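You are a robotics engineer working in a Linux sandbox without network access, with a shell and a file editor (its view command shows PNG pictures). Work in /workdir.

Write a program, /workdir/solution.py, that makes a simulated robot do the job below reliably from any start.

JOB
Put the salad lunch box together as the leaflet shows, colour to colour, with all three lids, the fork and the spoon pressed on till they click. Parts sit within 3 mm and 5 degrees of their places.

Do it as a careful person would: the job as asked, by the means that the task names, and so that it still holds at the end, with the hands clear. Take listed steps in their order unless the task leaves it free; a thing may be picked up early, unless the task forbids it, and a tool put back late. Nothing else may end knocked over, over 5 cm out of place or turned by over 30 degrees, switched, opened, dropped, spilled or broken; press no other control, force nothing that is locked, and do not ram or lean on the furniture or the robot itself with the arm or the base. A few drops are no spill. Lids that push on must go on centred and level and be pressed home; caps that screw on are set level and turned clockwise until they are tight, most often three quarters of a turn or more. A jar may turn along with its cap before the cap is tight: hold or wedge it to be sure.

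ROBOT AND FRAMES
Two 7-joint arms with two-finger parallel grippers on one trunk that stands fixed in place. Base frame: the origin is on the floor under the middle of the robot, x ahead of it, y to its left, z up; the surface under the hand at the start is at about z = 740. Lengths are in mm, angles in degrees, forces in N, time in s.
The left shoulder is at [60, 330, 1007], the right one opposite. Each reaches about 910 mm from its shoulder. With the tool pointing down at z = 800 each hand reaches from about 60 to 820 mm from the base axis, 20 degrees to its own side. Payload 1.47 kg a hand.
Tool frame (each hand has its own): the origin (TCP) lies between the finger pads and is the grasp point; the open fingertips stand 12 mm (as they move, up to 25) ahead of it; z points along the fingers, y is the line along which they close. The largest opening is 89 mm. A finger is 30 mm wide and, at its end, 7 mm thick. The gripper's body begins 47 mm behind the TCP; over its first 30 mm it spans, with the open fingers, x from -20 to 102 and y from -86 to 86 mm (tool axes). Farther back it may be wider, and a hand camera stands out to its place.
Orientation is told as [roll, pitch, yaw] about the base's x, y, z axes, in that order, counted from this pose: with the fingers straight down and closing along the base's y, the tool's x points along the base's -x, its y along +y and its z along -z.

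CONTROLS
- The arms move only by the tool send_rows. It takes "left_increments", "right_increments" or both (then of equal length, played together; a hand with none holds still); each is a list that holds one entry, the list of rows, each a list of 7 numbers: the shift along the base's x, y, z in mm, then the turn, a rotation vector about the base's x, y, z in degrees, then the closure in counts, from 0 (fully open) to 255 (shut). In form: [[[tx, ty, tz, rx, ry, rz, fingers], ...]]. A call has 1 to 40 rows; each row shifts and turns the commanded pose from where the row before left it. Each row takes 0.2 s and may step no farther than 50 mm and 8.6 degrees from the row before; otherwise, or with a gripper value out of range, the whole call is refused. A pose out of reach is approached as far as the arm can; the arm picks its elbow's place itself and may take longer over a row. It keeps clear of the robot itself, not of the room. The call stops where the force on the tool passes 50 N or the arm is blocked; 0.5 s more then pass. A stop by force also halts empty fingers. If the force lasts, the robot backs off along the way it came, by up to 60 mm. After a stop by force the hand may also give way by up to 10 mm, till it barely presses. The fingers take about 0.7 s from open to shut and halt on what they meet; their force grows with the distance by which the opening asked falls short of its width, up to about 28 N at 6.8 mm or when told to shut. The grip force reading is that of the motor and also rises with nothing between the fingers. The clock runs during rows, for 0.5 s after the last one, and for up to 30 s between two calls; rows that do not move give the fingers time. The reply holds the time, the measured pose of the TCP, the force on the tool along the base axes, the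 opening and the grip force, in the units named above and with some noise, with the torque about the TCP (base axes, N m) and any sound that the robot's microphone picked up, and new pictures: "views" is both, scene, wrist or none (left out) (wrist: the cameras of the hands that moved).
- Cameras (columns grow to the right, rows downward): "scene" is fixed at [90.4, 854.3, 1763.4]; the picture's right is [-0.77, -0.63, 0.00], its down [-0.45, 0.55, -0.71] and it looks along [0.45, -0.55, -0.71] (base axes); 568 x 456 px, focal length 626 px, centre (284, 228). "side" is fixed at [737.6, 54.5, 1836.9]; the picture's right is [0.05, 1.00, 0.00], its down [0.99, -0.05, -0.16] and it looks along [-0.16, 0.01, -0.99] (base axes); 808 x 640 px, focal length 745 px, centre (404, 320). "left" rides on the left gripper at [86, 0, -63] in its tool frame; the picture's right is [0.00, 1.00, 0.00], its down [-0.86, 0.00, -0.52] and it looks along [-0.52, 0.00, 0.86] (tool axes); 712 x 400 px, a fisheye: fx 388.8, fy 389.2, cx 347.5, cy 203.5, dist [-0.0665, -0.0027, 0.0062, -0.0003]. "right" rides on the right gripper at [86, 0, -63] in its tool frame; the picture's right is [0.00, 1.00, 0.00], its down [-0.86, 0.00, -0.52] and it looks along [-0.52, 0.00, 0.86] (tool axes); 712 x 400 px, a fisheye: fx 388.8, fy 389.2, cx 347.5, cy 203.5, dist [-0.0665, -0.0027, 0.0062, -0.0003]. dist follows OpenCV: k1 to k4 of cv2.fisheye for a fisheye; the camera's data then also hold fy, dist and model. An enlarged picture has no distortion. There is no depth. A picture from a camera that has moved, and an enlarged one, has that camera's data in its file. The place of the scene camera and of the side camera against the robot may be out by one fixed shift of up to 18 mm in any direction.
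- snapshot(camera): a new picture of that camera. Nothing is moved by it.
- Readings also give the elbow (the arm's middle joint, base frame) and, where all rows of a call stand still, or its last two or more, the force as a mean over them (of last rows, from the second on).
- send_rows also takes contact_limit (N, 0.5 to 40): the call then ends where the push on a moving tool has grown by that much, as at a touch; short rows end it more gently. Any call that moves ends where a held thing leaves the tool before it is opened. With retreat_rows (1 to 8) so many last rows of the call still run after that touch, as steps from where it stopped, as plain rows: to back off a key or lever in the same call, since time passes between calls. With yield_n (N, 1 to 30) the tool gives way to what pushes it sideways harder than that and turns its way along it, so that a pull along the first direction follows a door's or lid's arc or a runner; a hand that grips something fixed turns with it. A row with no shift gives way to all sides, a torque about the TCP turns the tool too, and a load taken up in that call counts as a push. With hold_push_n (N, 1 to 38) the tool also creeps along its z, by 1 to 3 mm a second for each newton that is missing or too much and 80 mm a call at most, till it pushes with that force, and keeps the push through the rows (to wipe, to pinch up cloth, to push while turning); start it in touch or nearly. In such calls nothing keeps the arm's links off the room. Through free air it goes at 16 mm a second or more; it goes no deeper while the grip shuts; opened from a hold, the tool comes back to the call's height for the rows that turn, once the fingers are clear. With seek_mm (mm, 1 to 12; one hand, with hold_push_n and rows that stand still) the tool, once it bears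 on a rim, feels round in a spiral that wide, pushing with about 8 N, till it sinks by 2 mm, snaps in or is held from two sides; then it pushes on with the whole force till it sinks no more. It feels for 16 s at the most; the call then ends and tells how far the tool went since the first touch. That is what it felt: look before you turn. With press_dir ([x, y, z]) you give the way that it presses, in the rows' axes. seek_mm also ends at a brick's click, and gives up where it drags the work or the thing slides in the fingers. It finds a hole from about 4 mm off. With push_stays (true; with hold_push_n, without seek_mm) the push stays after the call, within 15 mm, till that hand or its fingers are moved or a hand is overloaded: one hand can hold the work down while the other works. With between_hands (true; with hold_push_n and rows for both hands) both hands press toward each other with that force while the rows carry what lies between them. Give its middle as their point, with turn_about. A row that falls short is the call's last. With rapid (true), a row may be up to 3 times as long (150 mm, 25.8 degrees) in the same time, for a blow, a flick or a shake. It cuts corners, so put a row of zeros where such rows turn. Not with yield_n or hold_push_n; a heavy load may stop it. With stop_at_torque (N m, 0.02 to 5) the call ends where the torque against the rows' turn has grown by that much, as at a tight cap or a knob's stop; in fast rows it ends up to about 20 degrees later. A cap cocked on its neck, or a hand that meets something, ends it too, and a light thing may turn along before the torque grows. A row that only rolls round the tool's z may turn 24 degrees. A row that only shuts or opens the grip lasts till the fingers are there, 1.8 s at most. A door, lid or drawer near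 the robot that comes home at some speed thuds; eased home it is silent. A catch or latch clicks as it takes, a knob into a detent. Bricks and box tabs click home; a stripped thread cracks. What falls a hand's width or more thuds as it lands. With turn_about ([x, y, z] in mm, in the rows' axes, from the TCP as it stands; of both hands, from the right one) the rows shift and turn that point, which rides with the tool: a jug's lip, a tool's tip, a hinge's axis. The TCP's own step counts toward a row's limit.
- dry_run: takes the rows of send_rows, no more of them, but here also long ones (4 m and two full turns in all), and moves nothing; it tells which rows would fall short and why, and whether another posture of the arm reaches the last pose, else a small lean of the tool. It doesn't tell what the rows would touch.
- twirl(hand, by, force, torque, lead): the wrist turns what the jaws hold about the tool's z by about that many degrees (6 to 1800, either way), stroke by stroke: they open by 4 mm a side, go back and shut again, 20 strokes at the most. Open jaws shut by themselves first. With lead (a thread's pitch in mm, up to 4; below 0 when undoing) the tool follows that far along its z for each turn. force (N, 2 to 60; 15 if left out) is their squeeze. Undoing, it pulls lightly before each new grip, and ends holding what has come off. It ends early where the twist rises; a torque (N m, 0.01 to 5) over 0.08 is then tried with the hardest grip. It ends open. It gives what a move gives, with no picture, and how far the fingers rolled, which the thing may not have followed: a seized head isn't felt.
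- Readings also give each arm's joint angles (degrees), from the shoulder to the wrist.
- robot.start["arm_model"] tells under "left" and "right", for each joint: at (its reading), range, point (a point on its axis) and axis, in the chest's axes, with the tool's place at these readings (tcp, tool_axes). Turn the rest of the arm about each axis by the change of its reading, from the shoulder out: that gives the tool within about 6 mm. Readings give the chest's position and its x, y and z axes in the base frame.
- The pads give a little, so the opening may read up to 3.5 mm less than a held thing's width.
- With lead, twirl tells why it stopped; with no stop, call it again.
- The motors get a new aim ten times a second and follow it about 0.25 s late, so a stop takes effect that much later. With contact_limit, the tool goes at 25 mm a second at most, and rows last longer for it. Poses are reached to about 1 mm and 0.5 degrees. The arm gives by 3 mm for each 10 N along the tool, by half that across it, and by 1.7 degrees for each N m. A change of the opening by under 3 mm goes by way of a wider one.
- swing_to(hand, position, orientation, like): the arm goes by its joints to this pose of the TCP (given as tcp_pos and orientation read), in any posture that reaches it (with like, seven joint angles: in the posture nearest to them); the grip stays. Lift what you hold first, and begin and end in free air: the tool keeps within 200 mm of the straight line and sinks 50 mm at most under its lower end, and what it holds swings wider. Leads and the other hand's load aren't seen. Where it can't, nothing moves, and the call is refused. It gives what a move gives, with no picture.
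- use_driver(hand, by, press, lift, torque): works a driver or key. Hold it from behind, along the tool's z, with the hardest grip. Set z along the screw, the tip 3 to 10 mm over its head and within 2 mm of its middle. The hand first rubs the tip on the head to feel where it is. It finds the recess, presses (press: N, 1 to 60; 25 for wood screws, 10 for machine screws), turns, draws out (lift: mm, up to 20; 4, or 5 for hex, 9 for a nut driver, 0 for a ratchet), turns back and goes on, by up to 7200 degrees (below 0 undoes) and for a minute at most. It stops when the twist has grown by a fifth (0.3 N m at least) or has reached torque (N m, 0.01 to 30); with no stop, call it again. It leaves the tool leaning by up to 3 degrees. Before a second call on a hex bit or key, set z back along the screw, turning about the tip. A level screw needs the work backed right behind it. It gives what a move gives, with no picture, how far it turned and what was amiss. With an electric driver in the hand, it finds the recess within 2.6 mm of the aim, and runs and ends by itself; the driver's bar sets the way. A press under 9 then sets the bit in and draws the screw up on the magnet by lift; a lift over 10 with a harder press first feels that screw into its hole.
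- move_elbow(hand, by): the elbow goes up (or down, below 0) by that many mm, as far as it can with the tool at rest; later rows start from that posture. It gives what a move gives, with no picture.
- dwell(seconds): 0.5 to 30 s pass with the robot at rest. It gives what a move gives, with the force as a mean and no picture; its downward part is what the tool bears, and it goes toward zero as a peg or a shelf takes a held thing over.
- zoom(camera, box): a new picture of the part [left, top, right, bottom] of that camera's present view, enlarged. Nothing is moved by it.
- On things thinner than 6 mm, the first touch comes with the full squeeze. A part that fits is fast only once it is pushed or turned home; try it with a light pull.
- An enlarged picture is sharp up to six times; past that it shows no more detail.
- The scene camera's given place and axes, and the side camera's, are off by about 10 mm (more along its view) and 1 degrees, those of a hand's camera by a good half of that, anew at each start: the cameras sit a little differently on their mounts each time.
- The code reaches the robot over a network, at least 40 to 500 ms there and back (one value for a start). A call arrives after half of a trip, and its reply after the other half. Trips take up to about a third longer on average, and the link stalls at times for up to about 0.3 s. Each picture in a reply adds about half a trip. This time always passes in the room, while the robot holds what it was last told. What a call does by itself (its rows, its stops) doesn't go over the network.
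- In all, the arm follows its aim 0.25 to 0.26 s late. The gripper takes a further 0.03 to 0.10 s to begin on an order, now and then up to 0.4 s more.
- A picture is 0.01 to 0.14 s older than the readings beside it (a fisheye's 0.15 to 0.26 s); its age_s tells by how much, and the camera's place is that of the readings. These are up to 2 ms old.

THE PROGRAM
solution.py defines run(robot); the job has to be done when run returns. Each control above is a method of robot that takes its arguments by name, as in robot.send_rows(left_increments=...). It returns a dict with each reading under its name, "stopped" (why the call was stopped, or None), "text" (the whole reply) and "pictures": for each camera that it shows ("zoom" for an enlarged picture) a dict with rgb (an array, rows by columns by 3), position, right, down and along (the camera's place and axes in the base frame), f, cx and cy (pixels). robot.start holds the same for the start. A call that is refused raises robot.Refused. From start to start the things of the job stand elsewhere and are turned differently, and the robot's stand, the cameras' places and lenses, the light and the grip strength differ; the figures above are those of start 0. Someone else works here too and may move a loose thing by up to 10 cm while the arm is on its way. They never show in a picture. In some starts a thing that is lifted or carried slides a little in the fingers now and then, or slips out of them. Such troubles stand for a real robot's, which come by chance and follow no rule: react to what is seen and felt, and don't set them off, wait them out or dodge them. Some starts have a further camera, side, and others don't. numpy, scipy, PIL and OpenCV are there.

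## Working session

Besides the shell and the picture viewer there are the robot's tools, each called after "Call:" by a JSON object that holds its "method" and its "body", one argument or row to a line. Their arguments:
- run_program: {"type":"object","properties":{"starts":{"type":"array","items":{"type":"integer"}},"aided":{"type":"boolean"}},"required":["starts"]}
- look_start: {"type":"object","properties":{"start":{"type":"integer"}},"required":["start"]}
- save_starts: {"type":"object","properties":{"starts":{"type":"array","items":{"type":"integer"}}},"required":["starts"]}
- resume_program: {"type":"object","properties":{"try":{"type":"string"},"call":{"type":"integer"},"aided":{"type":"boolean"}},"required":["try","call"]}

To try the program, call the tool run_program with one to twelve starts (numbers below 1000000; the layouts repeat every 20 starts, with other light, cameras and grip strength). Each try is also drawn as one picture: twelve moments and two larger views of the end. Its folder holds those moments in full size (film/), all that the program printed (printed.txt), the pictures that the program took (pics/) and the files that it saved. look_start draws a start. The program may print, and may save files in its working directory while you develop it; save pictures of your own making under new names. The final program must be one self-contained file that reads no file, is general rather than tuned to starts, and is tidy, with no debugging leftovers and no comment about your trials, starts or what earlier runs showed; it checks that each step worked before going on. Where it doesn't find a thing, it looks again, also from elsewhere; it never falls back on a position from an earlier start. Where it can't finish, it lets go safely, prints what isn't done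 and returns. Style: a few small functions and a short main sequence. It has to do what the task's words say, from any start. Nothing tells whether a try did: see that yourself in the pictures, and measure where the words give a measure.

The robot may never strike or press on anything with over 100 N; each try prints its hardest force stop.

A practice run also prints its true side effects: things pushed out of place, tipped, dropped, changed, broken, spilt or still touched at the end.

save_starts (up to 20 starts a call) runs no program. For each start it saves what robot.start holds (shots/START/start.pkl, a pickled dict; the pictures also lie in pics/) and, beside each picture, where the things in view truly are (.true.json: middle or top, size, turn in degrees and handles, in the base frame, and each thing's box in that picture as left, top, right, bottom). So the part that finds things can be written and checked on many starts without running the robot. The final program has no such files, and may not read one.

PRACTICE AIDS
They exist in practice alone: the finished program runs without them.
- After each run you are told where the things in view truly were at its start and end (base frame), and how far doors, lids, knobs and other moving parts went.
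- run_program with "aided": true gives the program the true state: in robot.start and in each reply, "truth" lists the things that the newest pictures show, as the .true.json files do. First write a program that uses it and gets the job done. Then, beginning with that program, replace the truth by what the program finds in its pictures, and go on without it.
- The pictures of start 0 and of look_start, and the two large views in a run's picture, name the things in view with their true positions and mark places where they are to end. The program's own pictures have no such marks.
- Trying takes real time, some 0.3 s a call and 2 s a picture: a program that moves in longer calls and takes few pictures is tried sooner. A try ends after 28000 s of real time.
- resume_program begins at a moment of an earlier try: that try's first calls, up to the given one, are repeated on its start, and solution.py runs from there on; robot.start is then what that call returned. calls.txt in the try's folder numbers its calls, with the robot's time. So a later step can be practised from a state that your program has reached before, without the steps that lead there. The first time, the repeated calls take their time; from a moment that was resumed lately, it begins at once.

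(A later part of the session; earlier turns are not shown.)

```bash
cd /workdir/dev; cat src/c_vision.py; cat wrap.py mkresume.py
```

```text
# ------------------------------------------------------------------ vision

WOOD = np.array([172, 124, 65])
COLOURS = {  # ranges of least and most hue, least and most saturation
    "red": [(-12, 11, 0.3, 1)], "orange": [(8, 25, 0.2, 1), (8, 29, 0.75, 1)],
    "yellow": [(38, 57, 0.25, 1), (33, 57, 0.8, 1)], "green": [(58, 105, 0.3, 1)], "teal": [(110, 192, 0.2, 1)],
    "blue": [(197, 235, 0.25, 1)], "purple": [(250, 348, 0.15, 1)], "pale": [(15, 70, 0, 0.58), (0, 360, 0, 0.2)],
    "white": [(0, 360, 0, 0.3)]}
# How far a part may have shifted along, and turned about, its x, y and z since it was last seen.
ANYHOW = (8, 8, 8, 7, 7, 7)
ON_THE_BOARD = (5, 5, 0.01, 0.01, 0.01, 2)
WHERE_IT_LAY = (4, 4, 0.3, 0.3, 0.3, 3)
IN_ITS_STAND = (0.01, 3, 0.3, 0.3, 0.3, 1)
IN_ITS_PLACE = (3, 3, 3, 2, 2, 2)
IN_THE_HAND = (3, 0.3, 3, 0.3, 3, 0.3)


def white_balance(rgb):
    """The gains that give the wood in the picture its usual colour."""
    hue, saturation, value = cv2.split(cv2.cvtColor(rgb.astype(np.float32), cv2.COLOR_RGB2HSV))
    wood = (hue > 15) & (hue < 50) & (saturation > 0.35) & (value > 0.6 * np.median(value))
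    return WOOD / np.median(rgb[wood], axis=0) if wood.mean() > 0.1 else np.ones(3)


class View:
    """An undistorted picture of a hand's camera, and where it was taken from."""

    def __init__(self, picture, position, mount, gains):
        self.raw, self.gains = picture["rgb"], np.float32(gains)
        self.tone = ((self.rgb + 25) * 100).astype(np.uint16)
        self.size = np.array(self.raw.shape[1::-1])
        self.f, self.centre = picture["f"], np.array([picture["cx"], picture["cy"]]) - 0.5
        self.given = pose(position)
        axes = np.transpose([picture[axis] for axis in ("right", "down", "along")])
        self.given[:3, :3] = Rotation.from_matrix(axes).as_matrix()
        self.masks, self.clear = {}, np.pad(np.ones(self.size[::-1] - 10, np.uint8), 5)
        self.remount(mount)

    @property
    def rgb(self):
        return cv2.GaussianBlur(self.raw * self.gains, (0, 0), 0.8)

    def remount(self, mount):
        self.pose = self.given @ pose(mount[:3], mount[3:])

    def project(self, points):
        seen = (points - self.pose[:3, 3]) @ self.pose[:3, :3]
        return self.centre + self.f * seen[..., :2] / np.maximum(seen[..., 2:], 10)

    def at_height(self, pixels, z):
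        rays = np.c_[(pixels - self.centre) / self.f, np.ones(len(pixels))] @ self.pose[:3, :3].T
        return self.pose[:3, 3] + rays * (z - self.pose[2, 3]) / np.minimum(rays[:, 2:], -0.05)

    def hide(self, points):
        """Disregard from now on what lies behind the hull of the points."""
        cv2.fillConvexPoly(self.clear, cv2.convexHull(self.project(points).astype(np.int32)), 0)

    def shows(self, pixels):
        column, row = np.clip(pixels, 0, self.size - 1).astype(int).T
        return self.clear[row, column] > 0

    def mask(self, colour):
        if colour not in self.masks:
            hue, saturation, value = cv2.split(cv2.cvtColor(self.rgb, cv2.COLOR_RGB2HSV))
            found = np.any([((hue - low) % 360 < high - low) & (saturation >= least) & (saturation <= most)
                            for low, high, least, most in COLOURS[colour]], axis=0)
            self.masks[colour] = cv2.blur((found & (value > 22)) * np.uint8(255), (3, 3))
        return self.masks[colour]

    @cached_property
    def ridges(self):
        blue = self.rgb[..., 2]
        return blue > 1.25 * cv2.morphologyEx(blue, cv2.MORPH_OPEN, np.ones([int(self.f / 45)] * 2)) + 8

    def patches(self, colour):
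        """Where the colour is; of the pale dividers, only their thin bright top edges."""
        found = (self.mask(colour) > 127) & (self.ridges if colour == "pale" else True)
        return cv2.morphologyEx(found * self.clear, cv2.MORPH_CLOSE, np.ones((3, 3)))

    def edges(self, colour, pixels, normals, reach):
        """The few likeliest edges on each normal: how far out they lie, and how likely they bound the colour."""
        steps = np.arange(-int(reach) - 3, int(reach) + 4)
        lines = pixels[:, None] + steps[:, None] * normals[:, None]
        tone = np.mean([sample(self.tone, lines + normals[:, None, ::-1] * (k, -k)) for k in (-2, 0, 2)], axis=0)
        change, coloured = norm(np.gradient(tone, axis=1), axis=2), sample(self.mask(colour), lines) / 255
        contrast = norm(np.gradient(np.log(tone), axis=1), axis=2)[:, 3:-3]
        before, here, after = change[:, 2:-4], change[:, 3:-3], change[:, 4:-2]
        inside, outside = coloured[:, 1:-5], coloured[:, 6:]
        likely = (here > before) * (here >= after) * np.clip(contrast / 0.025 - 0.4, 0, 1)
        likely = likely * (0.3 + inside * (0.7 - 0.3 * outside)) * (0.7 + 0.3 * np.tanh(contrast / 0.1))
        offsets = steps[3:-3] + 0.5 * (before - after) / np.minimum(before - 2 * here + after, -1e-6)
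        best = np.argsort(-likely, axis=1)[:, :4]
        return np.take_along_axis(offsets, best, 1), np.take_along_axis(likely, best, 1)


def sample(image, pixels):
    pixels = pixels.astype(np.float32)
    return cv2.remap(image, pixels[..., 0], pixels[..., 1], cv2.INTER_LINEAR, borderMode=cv2.BORDER_REPLICATE)


def outline(view, corners):
    """Evenly spaced points on the hull of the pixels, as weights of these, and their normals."""
    first = cv2.convexHull(corners.astype(np.float32), returnPoints=False)[:, 0]
    second = np.roll(first, -1)
    sides = corners[second] - corners[first]
    lengths = norm(sides, axis=1) + 1e-9
    ends = np.cumsum(lengths)
    along = np.arange(1, ends[-1], max(5, np.sqrt(ends[-1]) / 4))
    side = np.searchsorted(ends, along)
    share = (ends[side] - along) / lengths[side]
    weights = np.zeros((len(along), len(corners)))
    weights[np.arange(len(along)), first[side]] = share
    weights[np.arange(len(along)), second[side]] += 1 - share
    shown = view.shows(weights @ corners)
    return weights[shown], (sides[side, ::-1] * (1, -1) / lengths[side, None])[shown]


def drawn(part, T, views, fully=False, overturned=False):
    """The corners of the part's outlines as the views would show them."""
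    blocks = [block for block in part.blocks if block.colour and (fully or not block.faint)]
    return [(view, block.colour, view.project(apply(T, corners))) for view, block in product(views, blocks)
            for corners in (block.from_below if overturned else block.from_above)]


def probe(draw, x, doubt):
    """For points on the outlines of draw(x): how they move outward with x, and the edges near them.

    Points that few others move with, like those on a thin part's ends, count for more.
    """
    found = [(np.zeros((10, len(x))), np.zeros((10, 4)), np.zeros((10, 4)))]
    for (view, colour, corners), *nudged in zip(draw(x), *map(draw, x + np.eye(len(x)) / 100)):
        weights, normals = outline(view, corners)
        if len(weights):
            slopes = np.transpose([100 * (weights @ (moved - corners) * normals).sum(1) for _, _, moved in nudged])
            reach = min(4 + 2 * doubt * norm(slopes, axis=1).max(), 150)
            found.append((slopes, *view.edges(colour, weights @ corners, normals, reach)))
    slopes, offsets, likely = map(np.vstack, zip(*found))
    rarity = (slopes @ inv(slopes.T @ slopes + len(slopes) * np.eye(len(x))) * slopes).sum(1, keepdims=True) + 1e-9
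    rarity = np.clip(rarity / rarity.mean(), 0.5, 10)
    return slopes, offsets, likely * rarity / rarity.mean()


def adjust(draw, count):
    """So many numbers x, each of size 1 or so, for which draw(x) lies on the pictures' edges, and how well."""
    x, dice = np.zeros(count), np.random.default_rng(0)
    for doubt, tries in ((1, 40), (0.5, 20), (0.15, 5), (0.03, 1)):
        slopes, offsets, likely = probe(draw, x, doubt)
        steps = dice.normal(size=(tries, count)) * np.linspace(0, 1, tries)[:, None] ** 0.3 * doubt
        stiffness, squares = len(slopes) / 100, slopes[:, None] * slopes[..., None]
        for blur in np.geomspace(0.5 * doubt, 0.005, 9):
            scale = 1.5 + blur * norm(slopes, axis=1, keepdims=True)
            hits = likely * np.exp(-np.minimum(((offsets - (steps @ slopes.T)[..., None]) / scale) ** 2, 30))
            weights, aims = hits.max(2) / scale.T ** 2, offsets[np.arange(len(offsets)), hits.argmax(2)]
            steps = np.linalg.solve(np.tensordot(weights, squares, 1) + stiffness * np.eye(count),
                                    (weights * aims @ slopes - stiffness * x)[..., None])[..., 0]
        scores = hits.max(2).mean(1)
        best = np.argmax(scores - 0.002 * norm(x + steps, axis=1) ** 2)
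        x = x + steps[best]
    return x, scores[best]


def fit(part, T, views, spread, fully=False):
    """The pose near T at which the views show the part, and how well they agree."""
    pivot = flat(z=np.mean(part.band or 0))

    def moved(x):
        return T @ pivot @ pose(*np.reshape(x * spread, (2, 3))) @ inv(pivot)

    x, score = adjust(lambda x: drawn(part, moved(x), views, fully, tilt_of(T) > 135), 6)
    return moved(x), score


def guesses(part, views, ground):
    """Rough poses at that height, from the patches that have the part's colour and about its size."""
    key = part.blocks[0]
    corners = np.vstack([block.corners for block in part.blocks if block.colour == key.colour])
    (width, length), height = sorted(np.ptp(corners, axis=0)[:2]), np.ptp(key.corners[:, 2])
    for view in views:
        blobs, _ = cv2.findContours(view.patches(key.colour), cv2.RETR_EXTERNAL, cv2.CHAIN_APPROX_NONE)
        for blob in [blob[:, 0] for blob in blobs if len(blob) > 60]:
            (x, y), sides, yaw = cv2.minAreaRect(np.float32(view.at_height(blob, ground + part.telltale)[:, :2]))
            if 0.7 * length < max(sides) < 1.25 * length + height and min(sides) > 0.6 * width and 200 < x < 900:
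                yield flat(x, y, ground, yaw + 90 * ((sides[0] < sides[1]) != (key.length < key.width)))


def attitudes(part):
    """The ways in which a part may lie that look alike at a glance."""
    pivot = flat(z=part.telltale)
    return [pivot @ flat(yaw=heading + about) @ pose(turn=(tilt, 0, 0)) @ flat(yaw=-about) @ inv(pivot)
            for heading, (about, tilt) in product(part.headings, part.tilts)]


def filled(part, T, views):
    """The share of the borders of the part's tops that has their colours."""
    return np.mean([sample(view.patches(block.colour), view.project(apply(T, block.top(1.2)))[None]).mean()
                    for view in views for block in part.blocks if block.colour])


def showing(part, T, views):
    """The few views that show most of the part."""
    shares = {view: view.shows(view.project(apply(T, part.blocks[0].corners))).mean() for view in views}
    return [view for view in sorted(views, key=shares.get)[-4:] if shares[view] > 0.6]


def sightings(part, views, rough):
    """The poses near the rough ones at which two or more of the views may show the part, each with a score."""
    tried = []
    for guess in rough:
        some = showing(part, guess, views)
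        if len(some) > 1 and all(apart(guess, T) > 12 for T in tried):
            tried.append(guess)
            for way in attitudes(part):
                T, score = fit(part, guess @ way, some, ANYHOW, fully=True)
                if apply(T, part.corners)[:, 2].min() > TABLE - 8:
                    yield score * (0.4 + 0.6 * filled(part, T, some)), T @ FALLEN if part.thin else T


def likeliest(seen, least=0.27):
    """The pose with the best score, or None."""
    return max([*seen, (least, None)], key=lambda sighting: sighting[0])[1]
"""runs the sources with logging of every fit against the truth"""
exec(open('/workdir/dev/load.py').read())
from proxy import Proxy
import traceback,shutil
REC=dict(views=[],fits=[]); ROB=[None]; DEPTH=[0]
def hook(owner,name):
    def deco(f):
        old=owner[name] if isinstance(owner,dict) else getattr(owner,name)
        new=lambda *a,**k:f(old,*a,**k)
        owner.__setitem__(name,new) if isinstance(owner,dict) else setattr(owner,name,new)
    return deco
@hook(Arm,'look')
def _(old,arm,*a,**k):
    v=old(arm,*a,**k); v.id=len(REC['views']); r=ROB[0]; v.truth=r.last.get('truth'); pic=dict(r.last['pictures']['zoom']); del pic['rgb']
    REC['views'].append(dict(call=r.n,cam=arm.name,pic=pic,truth=v.truth,tool=arm.pose,opening=arm.opening,gains=arm.gains)); return v
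def err(part,T,views):
    ts=[t for v in views for t in truths(part,v.truth)]
    if not ts or T is None: return ''
    if part.blocks[0].colour=='white': return 'PLATE '+str([(t['centre'],t['yaw'],t['tilt']) for t in views[0].truth if t['name']==part.name])
    mid=np.ptp(part.corners[:,2])/2; c=apply(T,(0,0,mid)); t,tilt=min(ts,key=lambda t:norm(t[0][:3,3]-T[:3,3]))
    dy=0 if part.yaws==ROUND else (bearing(T[:3,0])-bearing(t[:3,0])+180/len(part.yaws))%(360/len(part.yaws))-180/len(part.yaws)
    return f"err {(c-apply(t,(0,0,mid))).round(1)} yaw {dy:.1f} tilt {tilt_of(T):.1f}/{tilt}"
FITS=[]
@hook(globals(),'fit')
def _(old,*a,**k):
    r=old(*a,**k); FITS.append(r); return r
@hook(Job,'track')
def _(old,job,part,views,spread,*a,**k):
    T=part.pose; FITS.clear(); ok=old(job,part,views,spread,*a,**k); F,s=max(FITS,key=lambda f:f[1]-apart(f[0],T)/200)
    REC['fits'].append(dict(name=part.name,T=T,F=F,views=[v.id for v in views],spread=spread,score=s,kind=next((k for k,v in globals().items() if v is spread),None)))
    print(f" fit{len(REC['fits'])-1} {part.name} v{[v.id for v in views]} s={s:.2f} d={show(inv(T)@F).round(1)}",err(part,F,views))
    return ok
@hook(Job,'identify')
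def _(old,job,part,views):
    if not REC['fits']: REC['fits'].append(dict(name='tub',T=None,F=job.tub.pose,views=[]))
    t=time.process_time(); ok=old(job,part,views); F=part.pose if ok else None
    REC['fits'].append(dict(name=part.name,T=None,F=F,views=[v.id for v in views]))
    print(f" rec{len(REC['fits'])-1} {part.name}",None if F is None else show(F).round(0),err(part,F,views),f"{time.process_time()-t:.1f}s"); return ok
@hook(Job,'calibrate')
def _(old,job,*a):
    try: old(job,*a)
    finally: REC['mount']={a.name:a.mount for a in job.arms}; print(' cal',job.arms[0].mount,job.arms[1].mount,show(job.tub.pose))
@hook(Job,'transfer')
def _(old,job,part,p):
    print(f"== {part.name} {p.put.arm.name} cost {p.cost:.0f} lean {180-tilt_of(p.put.grasp):.0f} put {show(p.put.offset)[2:].round(0)}"); return old(job,part,p)
@hook(Job,'set_down')
def _(old,job,part,arm,grasp,spot):
    print(f"== set down {part.name} {arm.name} lean {180-tilt_of(grasp):.0f}",show(spot).round(0)); return old(job,part,arm,grasp,spot)
@hook(Job,'push')
def _(old,job,part,force,slide=(0,0)):
    print(f"== push {part.name}",force,np.round(slide,1)); r=old(job,part,force,slide); print('MISFIT felt',[round(float(r),1)]); return r
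@hook(globals(),'misfit')
def _(old,part):
    r=old(part); print("MISFIT",part.name,np.round(r,1),part.clicked); return r
def main(robot,body=None):
    ROB[0]=r=Proxy(robot); shutil.copytree('/workdir/dev/src','src',dirs_exist_ok=True)
    try: (body or run)(r)
    except BaseException: traceback.print_exc(file=sys.stdout)
    finally: pickle.dump(REC,open('rec.pkl','wb'))

def true_pose(part,near=None):
    ts=truths(part,sum([v['truth'] or [] for v in REC['views'][::-1]],[])+ROB[0].start['truth'])
    return ts[0][0] if near is None else min(ts,key=lambda t:norm(t[0][:3,3]-near[:3,3]))[0]

DROPS={}
@hook(Job,'carry')
def _(old,job,part,arm,grasp,to):
    """practice only: let go on the way, to try the recovery"""
    if DROPS.get(part.name) and part.blocks[0].colour!='white':
        share=DROPS[part.name].pop(0); T=raised(to,CARRY_HEIGHT-to[2,3])@grasp
        shift=np.array(share) if isinstance(share,tuple) else (T-arm.pose)[:3,3]*share
        arm.move(flat(*shift)@arm.pose,settle=0); arm.grip(arm.opening+8); arm.grip(0); print('== DROPPED',part.name,share)
        part.pose=arm.pose@inv(grasp); part.pose[2,3]=job.board.pose[2,3]; job.check_hold(part,arm)
    return old(job,part,arm,grasp,to)
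def only(names,drops):
    def body(r):
        DROPS.update(drops); job=Job(r); job.survey()
        for part in job.parts:
            if any(n in part.name for n in names):
                try: job.install(part)
                except Trouble as e: print(e)
    return lambda robot:main(robot,body)
def resumed(run,done,names,drops={},placed=()):
    """for resume_program: the cameras' mounts of that run, so many parts done"""
    def body(r):
        DROPS.update(drops); r.start=dict(r.start); r.start['pictures']={n:r.snapshot(camera=n)['pictures'][n] for n in ('left','right')}
        old=pickle.load(open(f'/workdir/runs/{run}/rec.pkl','rb')); job=Job(r); REC['mount']=old['mount']
        for a in job.arms:
            a.mount=old['mount'][a.name]; a.gains=next(v['gains'] for v in old['views'] if v['cam']==a.name)
        tubs=[f['F'] for f in old['fits'] if f['name']=='tub' and f.get('score',0)>.4]
        t=tubs[-1] if tubs else next(T for v in old['views'] for T,_ in truths(job.tub,v['truth']))@flat(z=-.2)
        job.tub.pose=job.board.pose=job.rail.pose=t
        for i,p in enumerate(job.parts):
            p.pose=p.place if i<done else old['fits'][i+1]['F']
        job.done=job.parts[:done]
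        for p in job.parts:
            if p.name in placed: p.pose=p.place; job.done.append(p)
        for part in job.parts[done:]:
            if any(n in part.name for n in names):
                try: job.install(part)
                except Trouble as e: print(e)
    return lambda robot:main(robot,body)
def dropping(shares,chance=1):
    """every part is let go once on the way, at one of these shares of it"""
    def body(r):
        dice=np.random.default_rng(int(r.start['pictures']['scene']['rgb'].sum())); job=Job(r); job.survey()
        for part in job.parts:
            DROPS.clear()
            if dice.random()<chance: DROPS[part.name]=[float(dice.choice(shares))]
            try: job.install(part)
            except Trouble as e: print('FAILED',e); break
    return lambda robot:main(robot,body)
"""writes a solution.py that goes on after the last test drop of each of these runs"""
import sys,re
ORDER=['freezer pack','freezer pack','drain grid','crouton pot','dressing pot','crouton lid','dressing lid','long divider','short divider','box lid','spoon','fork']
C={}
for a in sys.argv[1:]:
    d=a.replace('_','_start'); t=open(f'/workdir/runs/{d}/out.txt').read(); i=t.rindex('DROPPED'); name=re.match(r'DROPPED (.*) [\d(]',t[i:])[1]
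    j=t.index('is not in the hand',i); call,time=re.findall(r'# (\d+) \S+ \S (\S+)',t[:j])[-1]
    done=ORDER.index(name)+(name=='freezer pack' and 'MISFIT freezer' in t[:i]); C[float(time)]=(d,done,[name]); print(d,call,name,done)
open('/workdir/solution.py','w').write(f'''import sys; sys.path.insert(0,'/workdir/dev')
from wrap import *
C={C}
def run(robot): resumed(*C[min(C,key=lambda t:abs(t-robot.start['t']))])(robot)
''')
```

```bash
cd /workdir; ls runs | tail -30; cat dev/proxy.py | head -60; grep -n "PLATE\|not in the hand\|== " runs/024_start168/out.txt | tail -50 | cut -c1-220
```

```text
022_start125
022_start126
022_start127
022_start129
022_start130
022_start131
022_start133
022_start134
022_start138
022_start139
023_start140
023_start142
023_start143
023_start148
023_start152
023_start153
024_start160
024_start161
024_start162
024_start163
024_start164
024_start168
024_start172
024_start175
025_start153
026_start140
027_start142
028_start168
029_start163
030_start175
import sys,pickle,numpy as np,time,cv2
class Proxy:
    """logs every call; keeps the newest truth"""
    def __init__(s,robot,quiet=True):
        s._r=robot; s.start=robot.start; s.Refused=robot.Refused; s.truth=robot.start.get('truth'); s.n=0; s.log=[]; s.last=dict(robot.start)
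        s.f=open('out.txt','w',buffering=1); s.stdout=sys.stdout
        if quiet: sys.stdout=s.f
        np.set_printoptions(suppress=True,linewidth=200,precision=2)
    def __getattr__(s,k):
        fn=getattr(s._r,k)
        def call(**a):
            s.n+=1
            try: r=fn(**a)
            except s.Refused as e:
                print('   #',s.n,k,'REFUSED',e,file=s.f); raise
            if r.get('truth'): s.truth=r['truth']
            s.last.update(r)
            if k in('send_rows','swing_to','dwell'):
                h=a.get('hand') or ('left' if 'left_increments' in a else 'right')
                extra=[l for l in r['text'].split('\n') if not l.startswith(('t:','left_','right_','chest','truth','left joints','right joints')) and l.strip()]
                o={x:y for x,y in a.items() if x not in('left_increments','right_increments','hand','position','orientation','like')}
                print('   #',s.n,k[:4],h[0],r['t'],r[h+'_tcp_pos'],r[h+'_orientation'],'F',r.get(h+'_mean force',r[h+'_contact_force']),'M',r[h+'_ft_torque'],'w',r[h+'_width'],r[h+'_grasp_force'],'q',[round(q) for q in r[h+'_joint angles']],o or '',' | '.join(extra).replace('the force on the tool changed by as much as was asked; the commanded pose now lies on the row\'s line, as far along as the tool got','LIMIT')[:300],file=s.f)
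            return r
        return call
81:== freezer pack left cost 15 lean 0 put [  4.  10.   0. 180.]
101:== freezer pack left cost 18 lean 0 put [  4.  10.   0. 180.]
117:== DROPPED freezer pack 0.5
120:the freezer pack is not in the hand
129:== freezer pack left cost 15 lean 0 put [  4.  10.   0. 180.]
173:== freezer pack left cost 19 lean 0 put [  8.  -5.   0. 180.]
213:== drain grid left cost 8 lean 0 put [  0.   0.   0. 180.]
257:== crouton pot left cost 10 lean 20 put [  0.   0.   0. -45.]
301:== dressing pot left cost 16 lean 10 put [ 0.  0.  0. 45.]
316:== DROPPED dressing pot 0.5
319:the dressing pot is not in the hand
328:== dressing pot left cost 3 lean 0 put [  0.   0.   0. -45.]
376:== crouton lid right cost 17 lean 10 put [ 0.  0.  0. 45.]
416:== dressing lid right cost 6 lean 0 put [ 0.  0.  0. 45.]
431:== DROPPED dressing lid 1.0
434:the dressing lid is not in the hand
443:== dressing lid left cost 13 lean 0 put [  0.   0.   0. -45.]
486:== long divider right cost 8 lean 10 put [0. 0. 0. 0.]
516:== push long divider 4 [0 0]
536:== short divider left cost 29 lean 20 put [ 12.   0.   0. 180.]
551:the short divider is not in the hand
560:== short divider left cost 29 lean 20 put [ 12.   0.   0. 180.]
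578:== DROPPED short divider 0.3
581:the short divider is not in the hand
593: fit86 short divider v[134] s=0.56 d=[-0.2  0.   0.3  0.  -0.2  0.1] PLATE [([636.0, 286.0, 753.0], -179.0, 90)]
597: fit87 short divider v[135] s=0.59 d=[ 0.9  0.3 -0.4 -0.1 -0.   0. ] PLATE [([636.0, 286.0, 753.0], -179.0, 90)]
605:the short divider is not in the hand
650: fit90 short divider v[151] s=0.67 d=[-0.5 -0.1  0.5  0.  -0.3  0.1] PLATE [([656.0, 286.0, 753.0], -7.0, 90)]
654: fit91 short divider v[152] s=0.65 d=[ 0.5  0.2 -0.3 -0.  -0.   0. ] PLATE [([656.0, 286.0, 753.0], -7.0, 90)]
662:the short divider is not in the hand
707: fit94 short divider v[168] s=0.62 d=[-0.5 -0.   0.3  0.  -0.2  0.1] PLATE [([665.0, 285.0, 753.0], -7.0, 90)]
711: fit95 short divider v[169] s=0.62 d=[ 0.2  0.1 -0.1 -0.   0.1  0. ] PLATE [([665.0, 285.0, 753.0], -7.0, 90)]
718:the short divider is not in the hand
763: fit98 short divider v[185] s=0.70 d=[-0.4  0.2  0.4  0.  -0.3  0.1] PLATE [([666.0, 285.0, 753.0], -7.0, 90)]
767: fit99 short divider v[186] s=0.60 d=[ 0.6  0.4 -0.2 -0.  -0.  -0. ] PLATE [([666.0, 285.0, 753.0], -7.0, 90)]
775:the short divider is not in the hand
820: fit102 short divider v[202] s=0.59 d=[-0.2 -0.2  0.5  0.  -0.3  0.2] PLATE [([674.0, 284.0, 753.0], -7.0, 90)]
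824: fit103 short divider v[203] s=0.58 d=[ 0.5 -0.  -0.2 -0.  -0.2 -0. ] PLATE [([674.0, 284.0, 753.0], -7.0, 90)]
832:the short divider is not in the hand
877: fit106 short divider v[219] s=0.68 d=[-0.3 -0.2  0.4  0.  -0.3  0.1] PLATE [([694.0, 285.0, 753.0], -7.0, 90)]
881: fit107 short divider v[220] s=0.65 d=[ 0.6  0.2 -0.2 -0.  -0.   0. ] PLATE [([694.0, 285.0, 753.0], -7.0, 90)]
894:the short divider is not in the hand
```

```bash
cd /workdir; sed -n 1,70p runs/028_start168/out.txt | cut -c1-220
```

```text
   # 3 send r 958.8 [497.1, -335.0, 1052.1] [0.0, 80.1, -114.4] F [-0.08, 0.1, -0.04] M [0.01, 0.0, -0.03] w 88.6 0.1 q [36, -10, -67, 134, 71, 83, -129]  
   # 4 swin r 959.7 [497.1, -335.0, 1052.0] [0.0, 80.1, -114.4] F [-0.5, 0.2, 0.0] M [-0.01, -0.03, 0.0] w 88.6 0.0 q [36, -10, -67, 134, 71, 83, -129]  
   # 5 send r 960.7 [497.1, -335.0, 1052.0] [0.0, 80.1, -114.4] F [-0.07, 0.08, 0.26] M [0.01, -0.04, 0.02] w 88.6 0.0 q [36, -10, -67, 134, 71, 83, -129]  
   # 6 send l 962.2 [665.3, 295.8, 941.8] [-0.7, 20.0, -90.3] F [0.04, -0.11, -0.16] M [0.0, -0.01, 0.02] w 88.6 0.0 q [20, 32, -13, 80, -14, 73, 103]  
   # 7 swin l 964.5 [564.3, 410.3, 999.1] [-0.4, 37.1, -171.4] F [0.0, 1.2, 0.2] M [0.01, 0.02, -0.01] w 88.6 0.0 q [37, -18, -47, 140, -36, 18, 27]  
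   # 8 send l 965.6 [564.7, 410.4, 999.3] [-0.4, 37.0, -171.3] F [0.08, -0.07, 0.19] M [-0.01, -0.01, -0.01] w 88.6 0.1 q [37, -18, -47, 140, -36, 18, 27]  
   # 10 swin l 967.7 [668.0, 341.8, 1006.5] [-20.9, 14.0, -176.3] F [0.2, 0.2, 0.1] M [0.02, -0.01, 0.02] w 88.6 0.1 q [17, 18, -13, 92, -22, 61, 21]  
   # 11 send l 968.8 [667.7, 342.1, 1006.9] [-20.8, 14.1, -176.3] F [0.0, 0.18, -0.06] M [-0.02, 0.01, -0.04] w 88.6 0.1 q [17, 18, -13, 92, -22, 61, 21]  
   # 13 swin l 971.0 [641.1, 507.6, 1007.5] [20.5, 14.1, -165.8] F [-0.3, -0.3, 0.6] M [0.0, 0.04, -0.01] w 88.6 0.1 q [-43, 19, 22, 93, 18, 60, -19]  
   # 14 send l 972.1 [641.3, 507.7, 1007.1] [20.5, 14.0, -165.7] F [0.27, -0.38, -0.19] M [-0.01, -0.01, -0.02] w 88.6 0.1 q [-43, 19, 22, 93, 18, 60, -19]  
 rec1 short divider [611. 286. 754.  90.   1.  90.] err [0.5 0.3 0.9] yaw -1.3 tilt 90.2/90 1.5s
   # 16 send l 975.1 [641.3, 507.8, 1007.0] [20.5, 14.0, -165.7] F [0.03, 0.17, 0.04] M [-0.01, 0.01, 0.01] w 88.6 0.0 q [-43, 19, 22, 93, 18, 60, -19]  
   # 17 swin l 977.2 [636.3, 252.0, 940.0] [0.1, 0.3, 89.6] F [0.3, -0.3, -0.3] M [0.01, 0.01, -0.01] w 88.6 0.1 q [5, 23, 3, 92, -1, 66, -82]  
   # 18 send l 978.2 [636.7, 251.3, 940.1] [0.1, 0.4, 89.8] F [-0.07, 0.17, -0.11] M [0.02, 0.02, 0.0] w 88.6 0.0 q [5, 23, 3, 91, -1, 66, -82]  
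 fit2 short divider v[3] s=0.53 d=[ 0.2  0.1  0.4  0.  -0.1  0.1] PLATE [([636.0, 286.0, 753.0], -179.0, 90)]
   # 20 send l 979.8 [636.6, 251.3, 940.1] [0.1, 0.4, 89.8] F [-0.12, 0.0, 0.11] M [0.01, 0.01, 0.01] w 73.8 0.0 q [5, 23, 3, 91, -1, 66, -82]  
   # 21 send l 981.3 [637.6, 251.7, 885.3] [0.4, 0.7, 89.8] F [0.2, -0.18, -0.59] M [-0.01, 0.0, 0.04] w 73.6 0.1 q [5, 26, 3, 96, -1, 58, -82]  
   # 22 send l 985.5 [635.2, 251.9, 806.3] [0.4, 0.7, 89.8] F [-0.03, 0.22, 0.0] M [0.0, -0.01, -0.01] w 74.0 0.1 q [4, 32, 4, 100, -2, 48, -82] {'contact_limit': 5} 
 fit3 short divider v[4] s=0.50 d=[-0.7  0.4 -0.1  0.  -0.3 -0. ] PLATE [([636.0, 286.0, 753.0], -179.0, 90)]
   # 24 send l 987.0 [636.4, 252.6, 805.1] [-0.4, 0.9, 89.8] F [-0.02, 0.07, 0.13] M [0.02, 0.0, 0.0] w 73.8 0.0 q [4, 32, 4, 101, -2, 47, -82]  
   # 25 send l 990.1 [636.6, 253.2, 777.1] [0.2, 0.7, 89.8] F [-0.09, -0.2, -0.16] M [0.0, 0.01, 0.02] w 73.8 0.0 q [4, 35, 4, 101, -2, 44, -82] {'contact_limit': 4} 
   # 26 send l 991.3 [636.6, 253.2, 777.1] [0.2, 0.7, 89.8] F [-0.08, 0.25, 0.09] M [0.01, -0.04, -0.01] w 56.9 0.0 q [4, 35, 4, 101, -2, 44, -82]  
   # 27 send l 993.6 [635.7, 252.6, 774.0] [0.2, 0.7, 89.8] F [0.2, -0.3, -0.1] M [0.02, 0.01, -0.01] w 56.9 0.0 q [4, 36, 4, 101, -2, 44, -82] {'contact_limit': 1.5} stopped in row 8 (left hand): LIMIT
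   # 28 send l 994.8 [636.8, 252.8, 776.1] [0.2, 0.7, 89.8] F [-0.39, -0.11, 2.4] M [0.03, 0.12, 0.0] w 50.5 4.9 q [4, 36, 4, 100, -2, 44, -82]  
   # 29 send l 996.0 [636.0, 253.0, 779.6] [0.1, 0.7, 89.8] F [-0.1, -1.0, 0.5] M [-0.02, -0.05, 0.05] w 48.7 0.0 q [4, 35, 4, 101, -2, 44, -82]  stopped in row 3 (left hand): the held thing left the tool; the commanded 
   # 30 send l 997.2 [635.8, 253.1, 779.1] [0.2, 0.7, 89.8] F [-0.22, 0.25, 0.0] M [-0.03, -0.01, -0.04] w 56.8 0.1 q [4, 35, 4, 101, -2, 44, -82]  
   # 31 send l 1000.1 [636.1, 252.8, 939.9] [0.2, 0.7, 89.8] F [-0.7, -0.1, -0.1] M [0.0, 0.0, -0.03] w 56.8 0.0 q [3, 23, 5, 92, -1, 66, -82]  
the short divider is not in the hand
   # 32 send l 1001.1 [636.2, 252.8, 939.9] [0.2, 0.7, 89.8] F [-0.5, -0.1, 0.3] M [0.0, 0.02, 0.01] w 56.8 0.1 q [3, 23, 5, 92, -1, 66, -82]  
   # 33 swin l 1003.6 [428.1, 154.8, 1099.9] [-0.1, 24.8, 154.5] F [0.5, 0.0, 0.1] M [0.02, 0.04, -0.03] w 56.8 0.0 q [25, -33, 0, 134, 0, 54, 0]  
   # 34 send l 1005.0 [427.9, 154.8, 1099.6] [-0.1, 24.8, 154.5] F [-0.19, 0.11, -0.06] M [0.0, 0.02, 0.0] w 88.9 0.0 q [25, -33, 0, 134, 0, 54, 0]  
   # 36 swin l 1007.5 [604.9, 148.1, 1099.8] [-0.2, 24.9, 161.5] F [0.3, -0.3, 0.2] M [-0.02, 0.01, 0.01] w 88.9 0.1 q [21, 0, -2, 104, 0, 51, 0]  
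   # 37 send l 1009.3 [605.6, 148.7, 1099.8] [-0.2, 24.9, 161.5] F [-0.11, 0.18, 0.01] M [0.01, 0.0, 0.01] w 88.9 0.1 q [21, 0, -3, 104, 0, 51, 0]  
   # 39 swin l 1012.0 [423.2, 312.5, 1099.8] [-0.1, 24.9, 177.2] F [1.1, -0.6, -0.1] M [-0.01, -0.02, -0.01] w 88.9 0.1 q [3, -42, 0, 140, 0, 58, 0]  
   # 40 send l 1013.8 [423.2, 312.6, 1099.7] [-0.1, 24.9, 177.2] F [-0.07, 0.07, 0.15] M [0.02, 0.02, -0.01] w 88.9 0.2 q [3, -42, 0, 140, 0, 58, 0]  
   # 42 swin l 1015.6 [603.0, 312.0, 1100.0] [0.1, 25.0, 178.2] F [1.2, -0.2, 0.4] M [0.01, 0.01, -0.04] w 88.9 0.0 q [2, -6, 0, 111, 0, 50, 0]  
   # 43 send l 1016.6 [602.8, 311.6, 1099.6] [0.1, 25.1, 178.2] F [-0.21, -0.21, 0.14] M [0.01, 0.01, 0.01] w 88.9 0.0 q [2, -7, 0, 112, 0, 50, 0]  
   # 45 swin l 1019.3 [426.6, 468.7, 1099.6] [0.2, 25.0, -159.3] F [0.3, -0.4, 0.3] M [0.01, 0.0, -0.02] w 88.9 0.1 q [-21, -36, 0, 136, 0, 55, 0]  
   # 46 send l 1021.1 [426.3, 469.2, 1099.7] [0.2, 24.9, -159.2] F [-0.04, 0.11, -0.02] M [-0.02, 0.03, 0.01] w 88.9 0.0 q [-21, -36, 0, 136, 0, 55, 0]  
   # 48 swin l 1023.6 [604.6, 476.3, 1099.6] [0.2, 25.0, -164.9] F [-0.7, 0.5, -0.6] M [0.05, 0.01, 0.0] w 88.9 0.0 q [-18, -2, 2, 107, 0, 50, 0]  
   # 49 send l 1025.4 [605.1, 475.3, 1099.8] [0.2, 25.0, -164.9] F [-0.07, -0.12, 0.11] M [0.0, 0.0, -0.03] w 88.9 0.0 q [-18, -2, 2, 107, 0, 50, 0]  
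   # 51 send l 1026.5 [605.0, 475.4, 1099.7] [0.2, 25.0, -164.9] F [0.18, -0.08, -0.14] M [0.01, 0.01, 0.04] w 88.9 0.0 q [-18, -2, 2, 107, 0, 50, 0]  
   # 52 swin l 1029.9 [497.0, 459.2, 1052.2] [-0.5, 79.7, 113.8] F [-0.1, -0.4, 0.0] M [-0.01, -0.01, -0.02] w 88.9 0.0 q [-54, 11, 7, 115, 67, 101, -130]  
   # 53 send l 1030.9 [497.1, 459.0, 1052.0] [0.0, 79.7, 114.3] F [-0.17, 0.13, 0.35] M [0.0, 0.02, -0.03] w 88.9 0.0 q [-54, 11, 7, 115, 67, 101, -130]  
   # 54 send r 1031.8 [497.1, -334.9, 1052.0] [0.0, 80.1, -114.4] F [0.28, 0.11, -0.26] M [-0.01, -0.01, -0.04] w 88.6 0.0 q [36, -10, -67, 134, 71, 83, -129]  
   # 55 swin r 1035.1 [433.2, -62.9, 1099.8] [0.0, 25.0, -144.3] F [0.0, -0.6, 0.7] M [0.02, -0.02, 0.01] w 88.6 0.1 q [35, -23, 1, 127, 1, 51, -1]  
   # 56 send r 1036.2 [433.4, -63.1, 1099.5] [-0.1, 25.0, -144.3] F [-0.14, -0.09, 0.16] M [-0.02, 0.0, -0.01] w 88.6 0.1 q [35, -23, 1, 127, 1, 51, -1]  
   # 58 swin r 1037.9 [609.1, -55.6, 1099.4] [-0.1, 24.6, -153.4] F [-0.6, -0.3, 0.2] M [0.03, 0.01, 0.04] w 88.6 0.1 q [18, 8, 9, 95, -2, 53, 1]  
   # 59 send r 1038.9 [609.0, -55.4, 1099.9] [-0.1, 24.8, -153.4] F [-0.04, 0.16, 0.06] M [0.03, -0.01, 0.04] w 88.6 0.0 q [18, 8, 9, 95, -2, 53, 1]  
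   # 61 swin r 1040.9 [424.9, -225.8, 1099.5] [0.1, 25.1, -163.8] F [-0.3, 0.2, 0.3] M [0.01, 0.01, 0.01] w 88.6 0.1 q [16, -39, 0, 138, 0, 56, 0]  
   # 62 send r 1042.0 [425.2, -226.0, 1099.7] [0.1, 25.0, -163.7] F [-0.12, -0.08, 0.03] M [-0.01, -0.02, -0.03] w 88.6 0.0 q [16, -39, 0, 138, 0, 56, 0]  
   # 64 swin r 1044.5 [603.2, -221.7, 1100.8] [-0.1, 25.1, -168.5] F [-1.2, 0.2, -0.2] M [0.0, 0.01, -0.02] w 88.6 0.0 q [13, -4, -2, 109, 0, 50, 0]  
   # 65 send r 1046.3 [604.3, -221.2, 1099.2] [-0.1, 25.1, -168.5] F [-0.08, -0.1, -0.04] M [0.01, 0.0, -0.02] w 88.6 0.2 q [13, -4, -2, 109, 0, 50, 0]  
   # 67 swin r 1048.8 [423.8, -381.3, 1099.3] [0.1, 25.3, 172.0] F [0.3, 0.7, 0.7] M [-0.01, -0.03, -0.03] w 88.6 0.0 q [-8, -42, 0, 140, 0, 57, 0]  
   # 68 send r 1050.7 [423.0, -381.8, 1099.5] [0.1, 25.3, 172.0] F [0.06, -0.08, 0.02] M [0.01, -0.01, 0.01] w 88.6 0.0 q [-8, -42, 0, 140, 0, 57, 0]  
   # 70 swin r 1052.4 [603.4, -384.2, 1099.3] [0.1, 25.0, 174.2] F [0.7, -0.6, 0.1] M [0.05, -0.01, -0.01] w 88.6 0.0 q [-6, -6, 1, 111, 0, 50, 0]  
   # 71 send r 1053.5 [603.4, -384.4, 1099.4] [0.1, 25.1, 174.1] F [-0.13, 0.26, -0.07] M [0.0, 0.01, 0.0] w 88.6 0.1 q [-7, -6, 1, 111, 0, 50, 0]  
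 rec4 short divider [610. 287. 755.  90.   0.  89.] err [-0.1  0.3  1.6] yaw 6.4 tilt 90.4/90 5.7s
   # 73 send r 1060.2 [603.4, -384.4, 1099.4] [0.1, 25.1, 174.1] F [-0.06, -0.14, -0.02] M [0.0, 0.0, 0.01] w 88.6 0.0 q [-7, -6, 1, 111, 0, 50, 0]  
   # 74 swin r 1063.6 [497.3, -334.9, 1052.3] [-1.0, 80.0, -115.5] F [-0.3, -1.2, 0.2] M [0.01, -0.01, 0.01] w 88.6 0.0 q [36, -10, -67, 134, 71, 82, -128]  
   # 75 send r 1064.6 [497.3, -334.9, 1052.2] [-1.3, 80.0, -115.8] F [-0.12, 0.18, -0.05] M [0.01, 0.01, -0.03] w 88.6 0.1 q [36, -10, -67, 134, 71, 82, -128]  
   # 76 send l 1065.5 [497.1, 459.0, 1052.1] [0.0, 79.7, 114.2] F [-0.18, 0.04, -0.08] M [-0.01, -0.03, 0.0] w 88.9 0.2 q [-54, 11, 7, 115, 67, 101, -130]  
   # 77 swin l 1068.8 [563.7, 291.9, 989.0] [0.0, 29.1, 175.8] F [0.1, -0.6, -0.3] M [-0.01, -0.03, -0.03] w 88.9 0.1 q [3, -11, 1, 137, 0, 25, 0]  
   # 78 send l 1069.9 [564.0, 291.9, 988.9] [0.1, 29.1, 175.8] F [0.0, -0.12, -0.05] M [0.0, 0.03, -0.01] w 88.9 0.0 q [3, -11, 1, 137, 1, 25, 0]  
   # 80 swin l 1071.8 [616.4, 203.9, 984.3] [-20.4, 13.9, 170.4] F [0.6, 0.3, -0.1] M [0.0, -0.01, 0.03] w 88.9 0.1 q [41, 13, -22, 104, -22, 56, 23]  
   # 81 send l 1072.9 [616.5, 204.1, 984.5] [-20.4, 13.9, 170.4] F [0.27, 0.03, 0.17] M [0.0, -0.01, -0.02] w 88.9 0.1 q [41, 13, -22, 104, -22, 56, 23]  
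   # 83 swin l 1075.3 [629.4, 370.4, 984.8] [20.5, 13.9, -179.1] F [-0.9, 0.0, -0.1] M [-0.01, 0.0, -0.02] w 88.9 0.0 q [-29, 12, 18, 104, 23, 56, -24]  
   # 84 send l 1076.4 [629.4, 370.4, 984.7] [20.5, 13.9, -179.1] F [0.13, 0.13, -0.04] M [0.02, 0.0, -0.01] w 88.9 0.1 q [-28, 12, 18, 104, 23, 56, -24]  
 rec5 short divider [610. 287. 754.  90.  -0.  89.] err [-0.   0.4  1.3] yaw 6.4 tilt 90.1/90 1.4s
   # 86 send l 1079.3 [629.4, 370.4, 984.7] [20.5, 13.9, -179.1] F [0.08, 0.16, -0.24] M [0.03, -0.03, -0.03] w 88.9 0.1 q [-28, 12, 18, 104, 23, 56, -24]  
```

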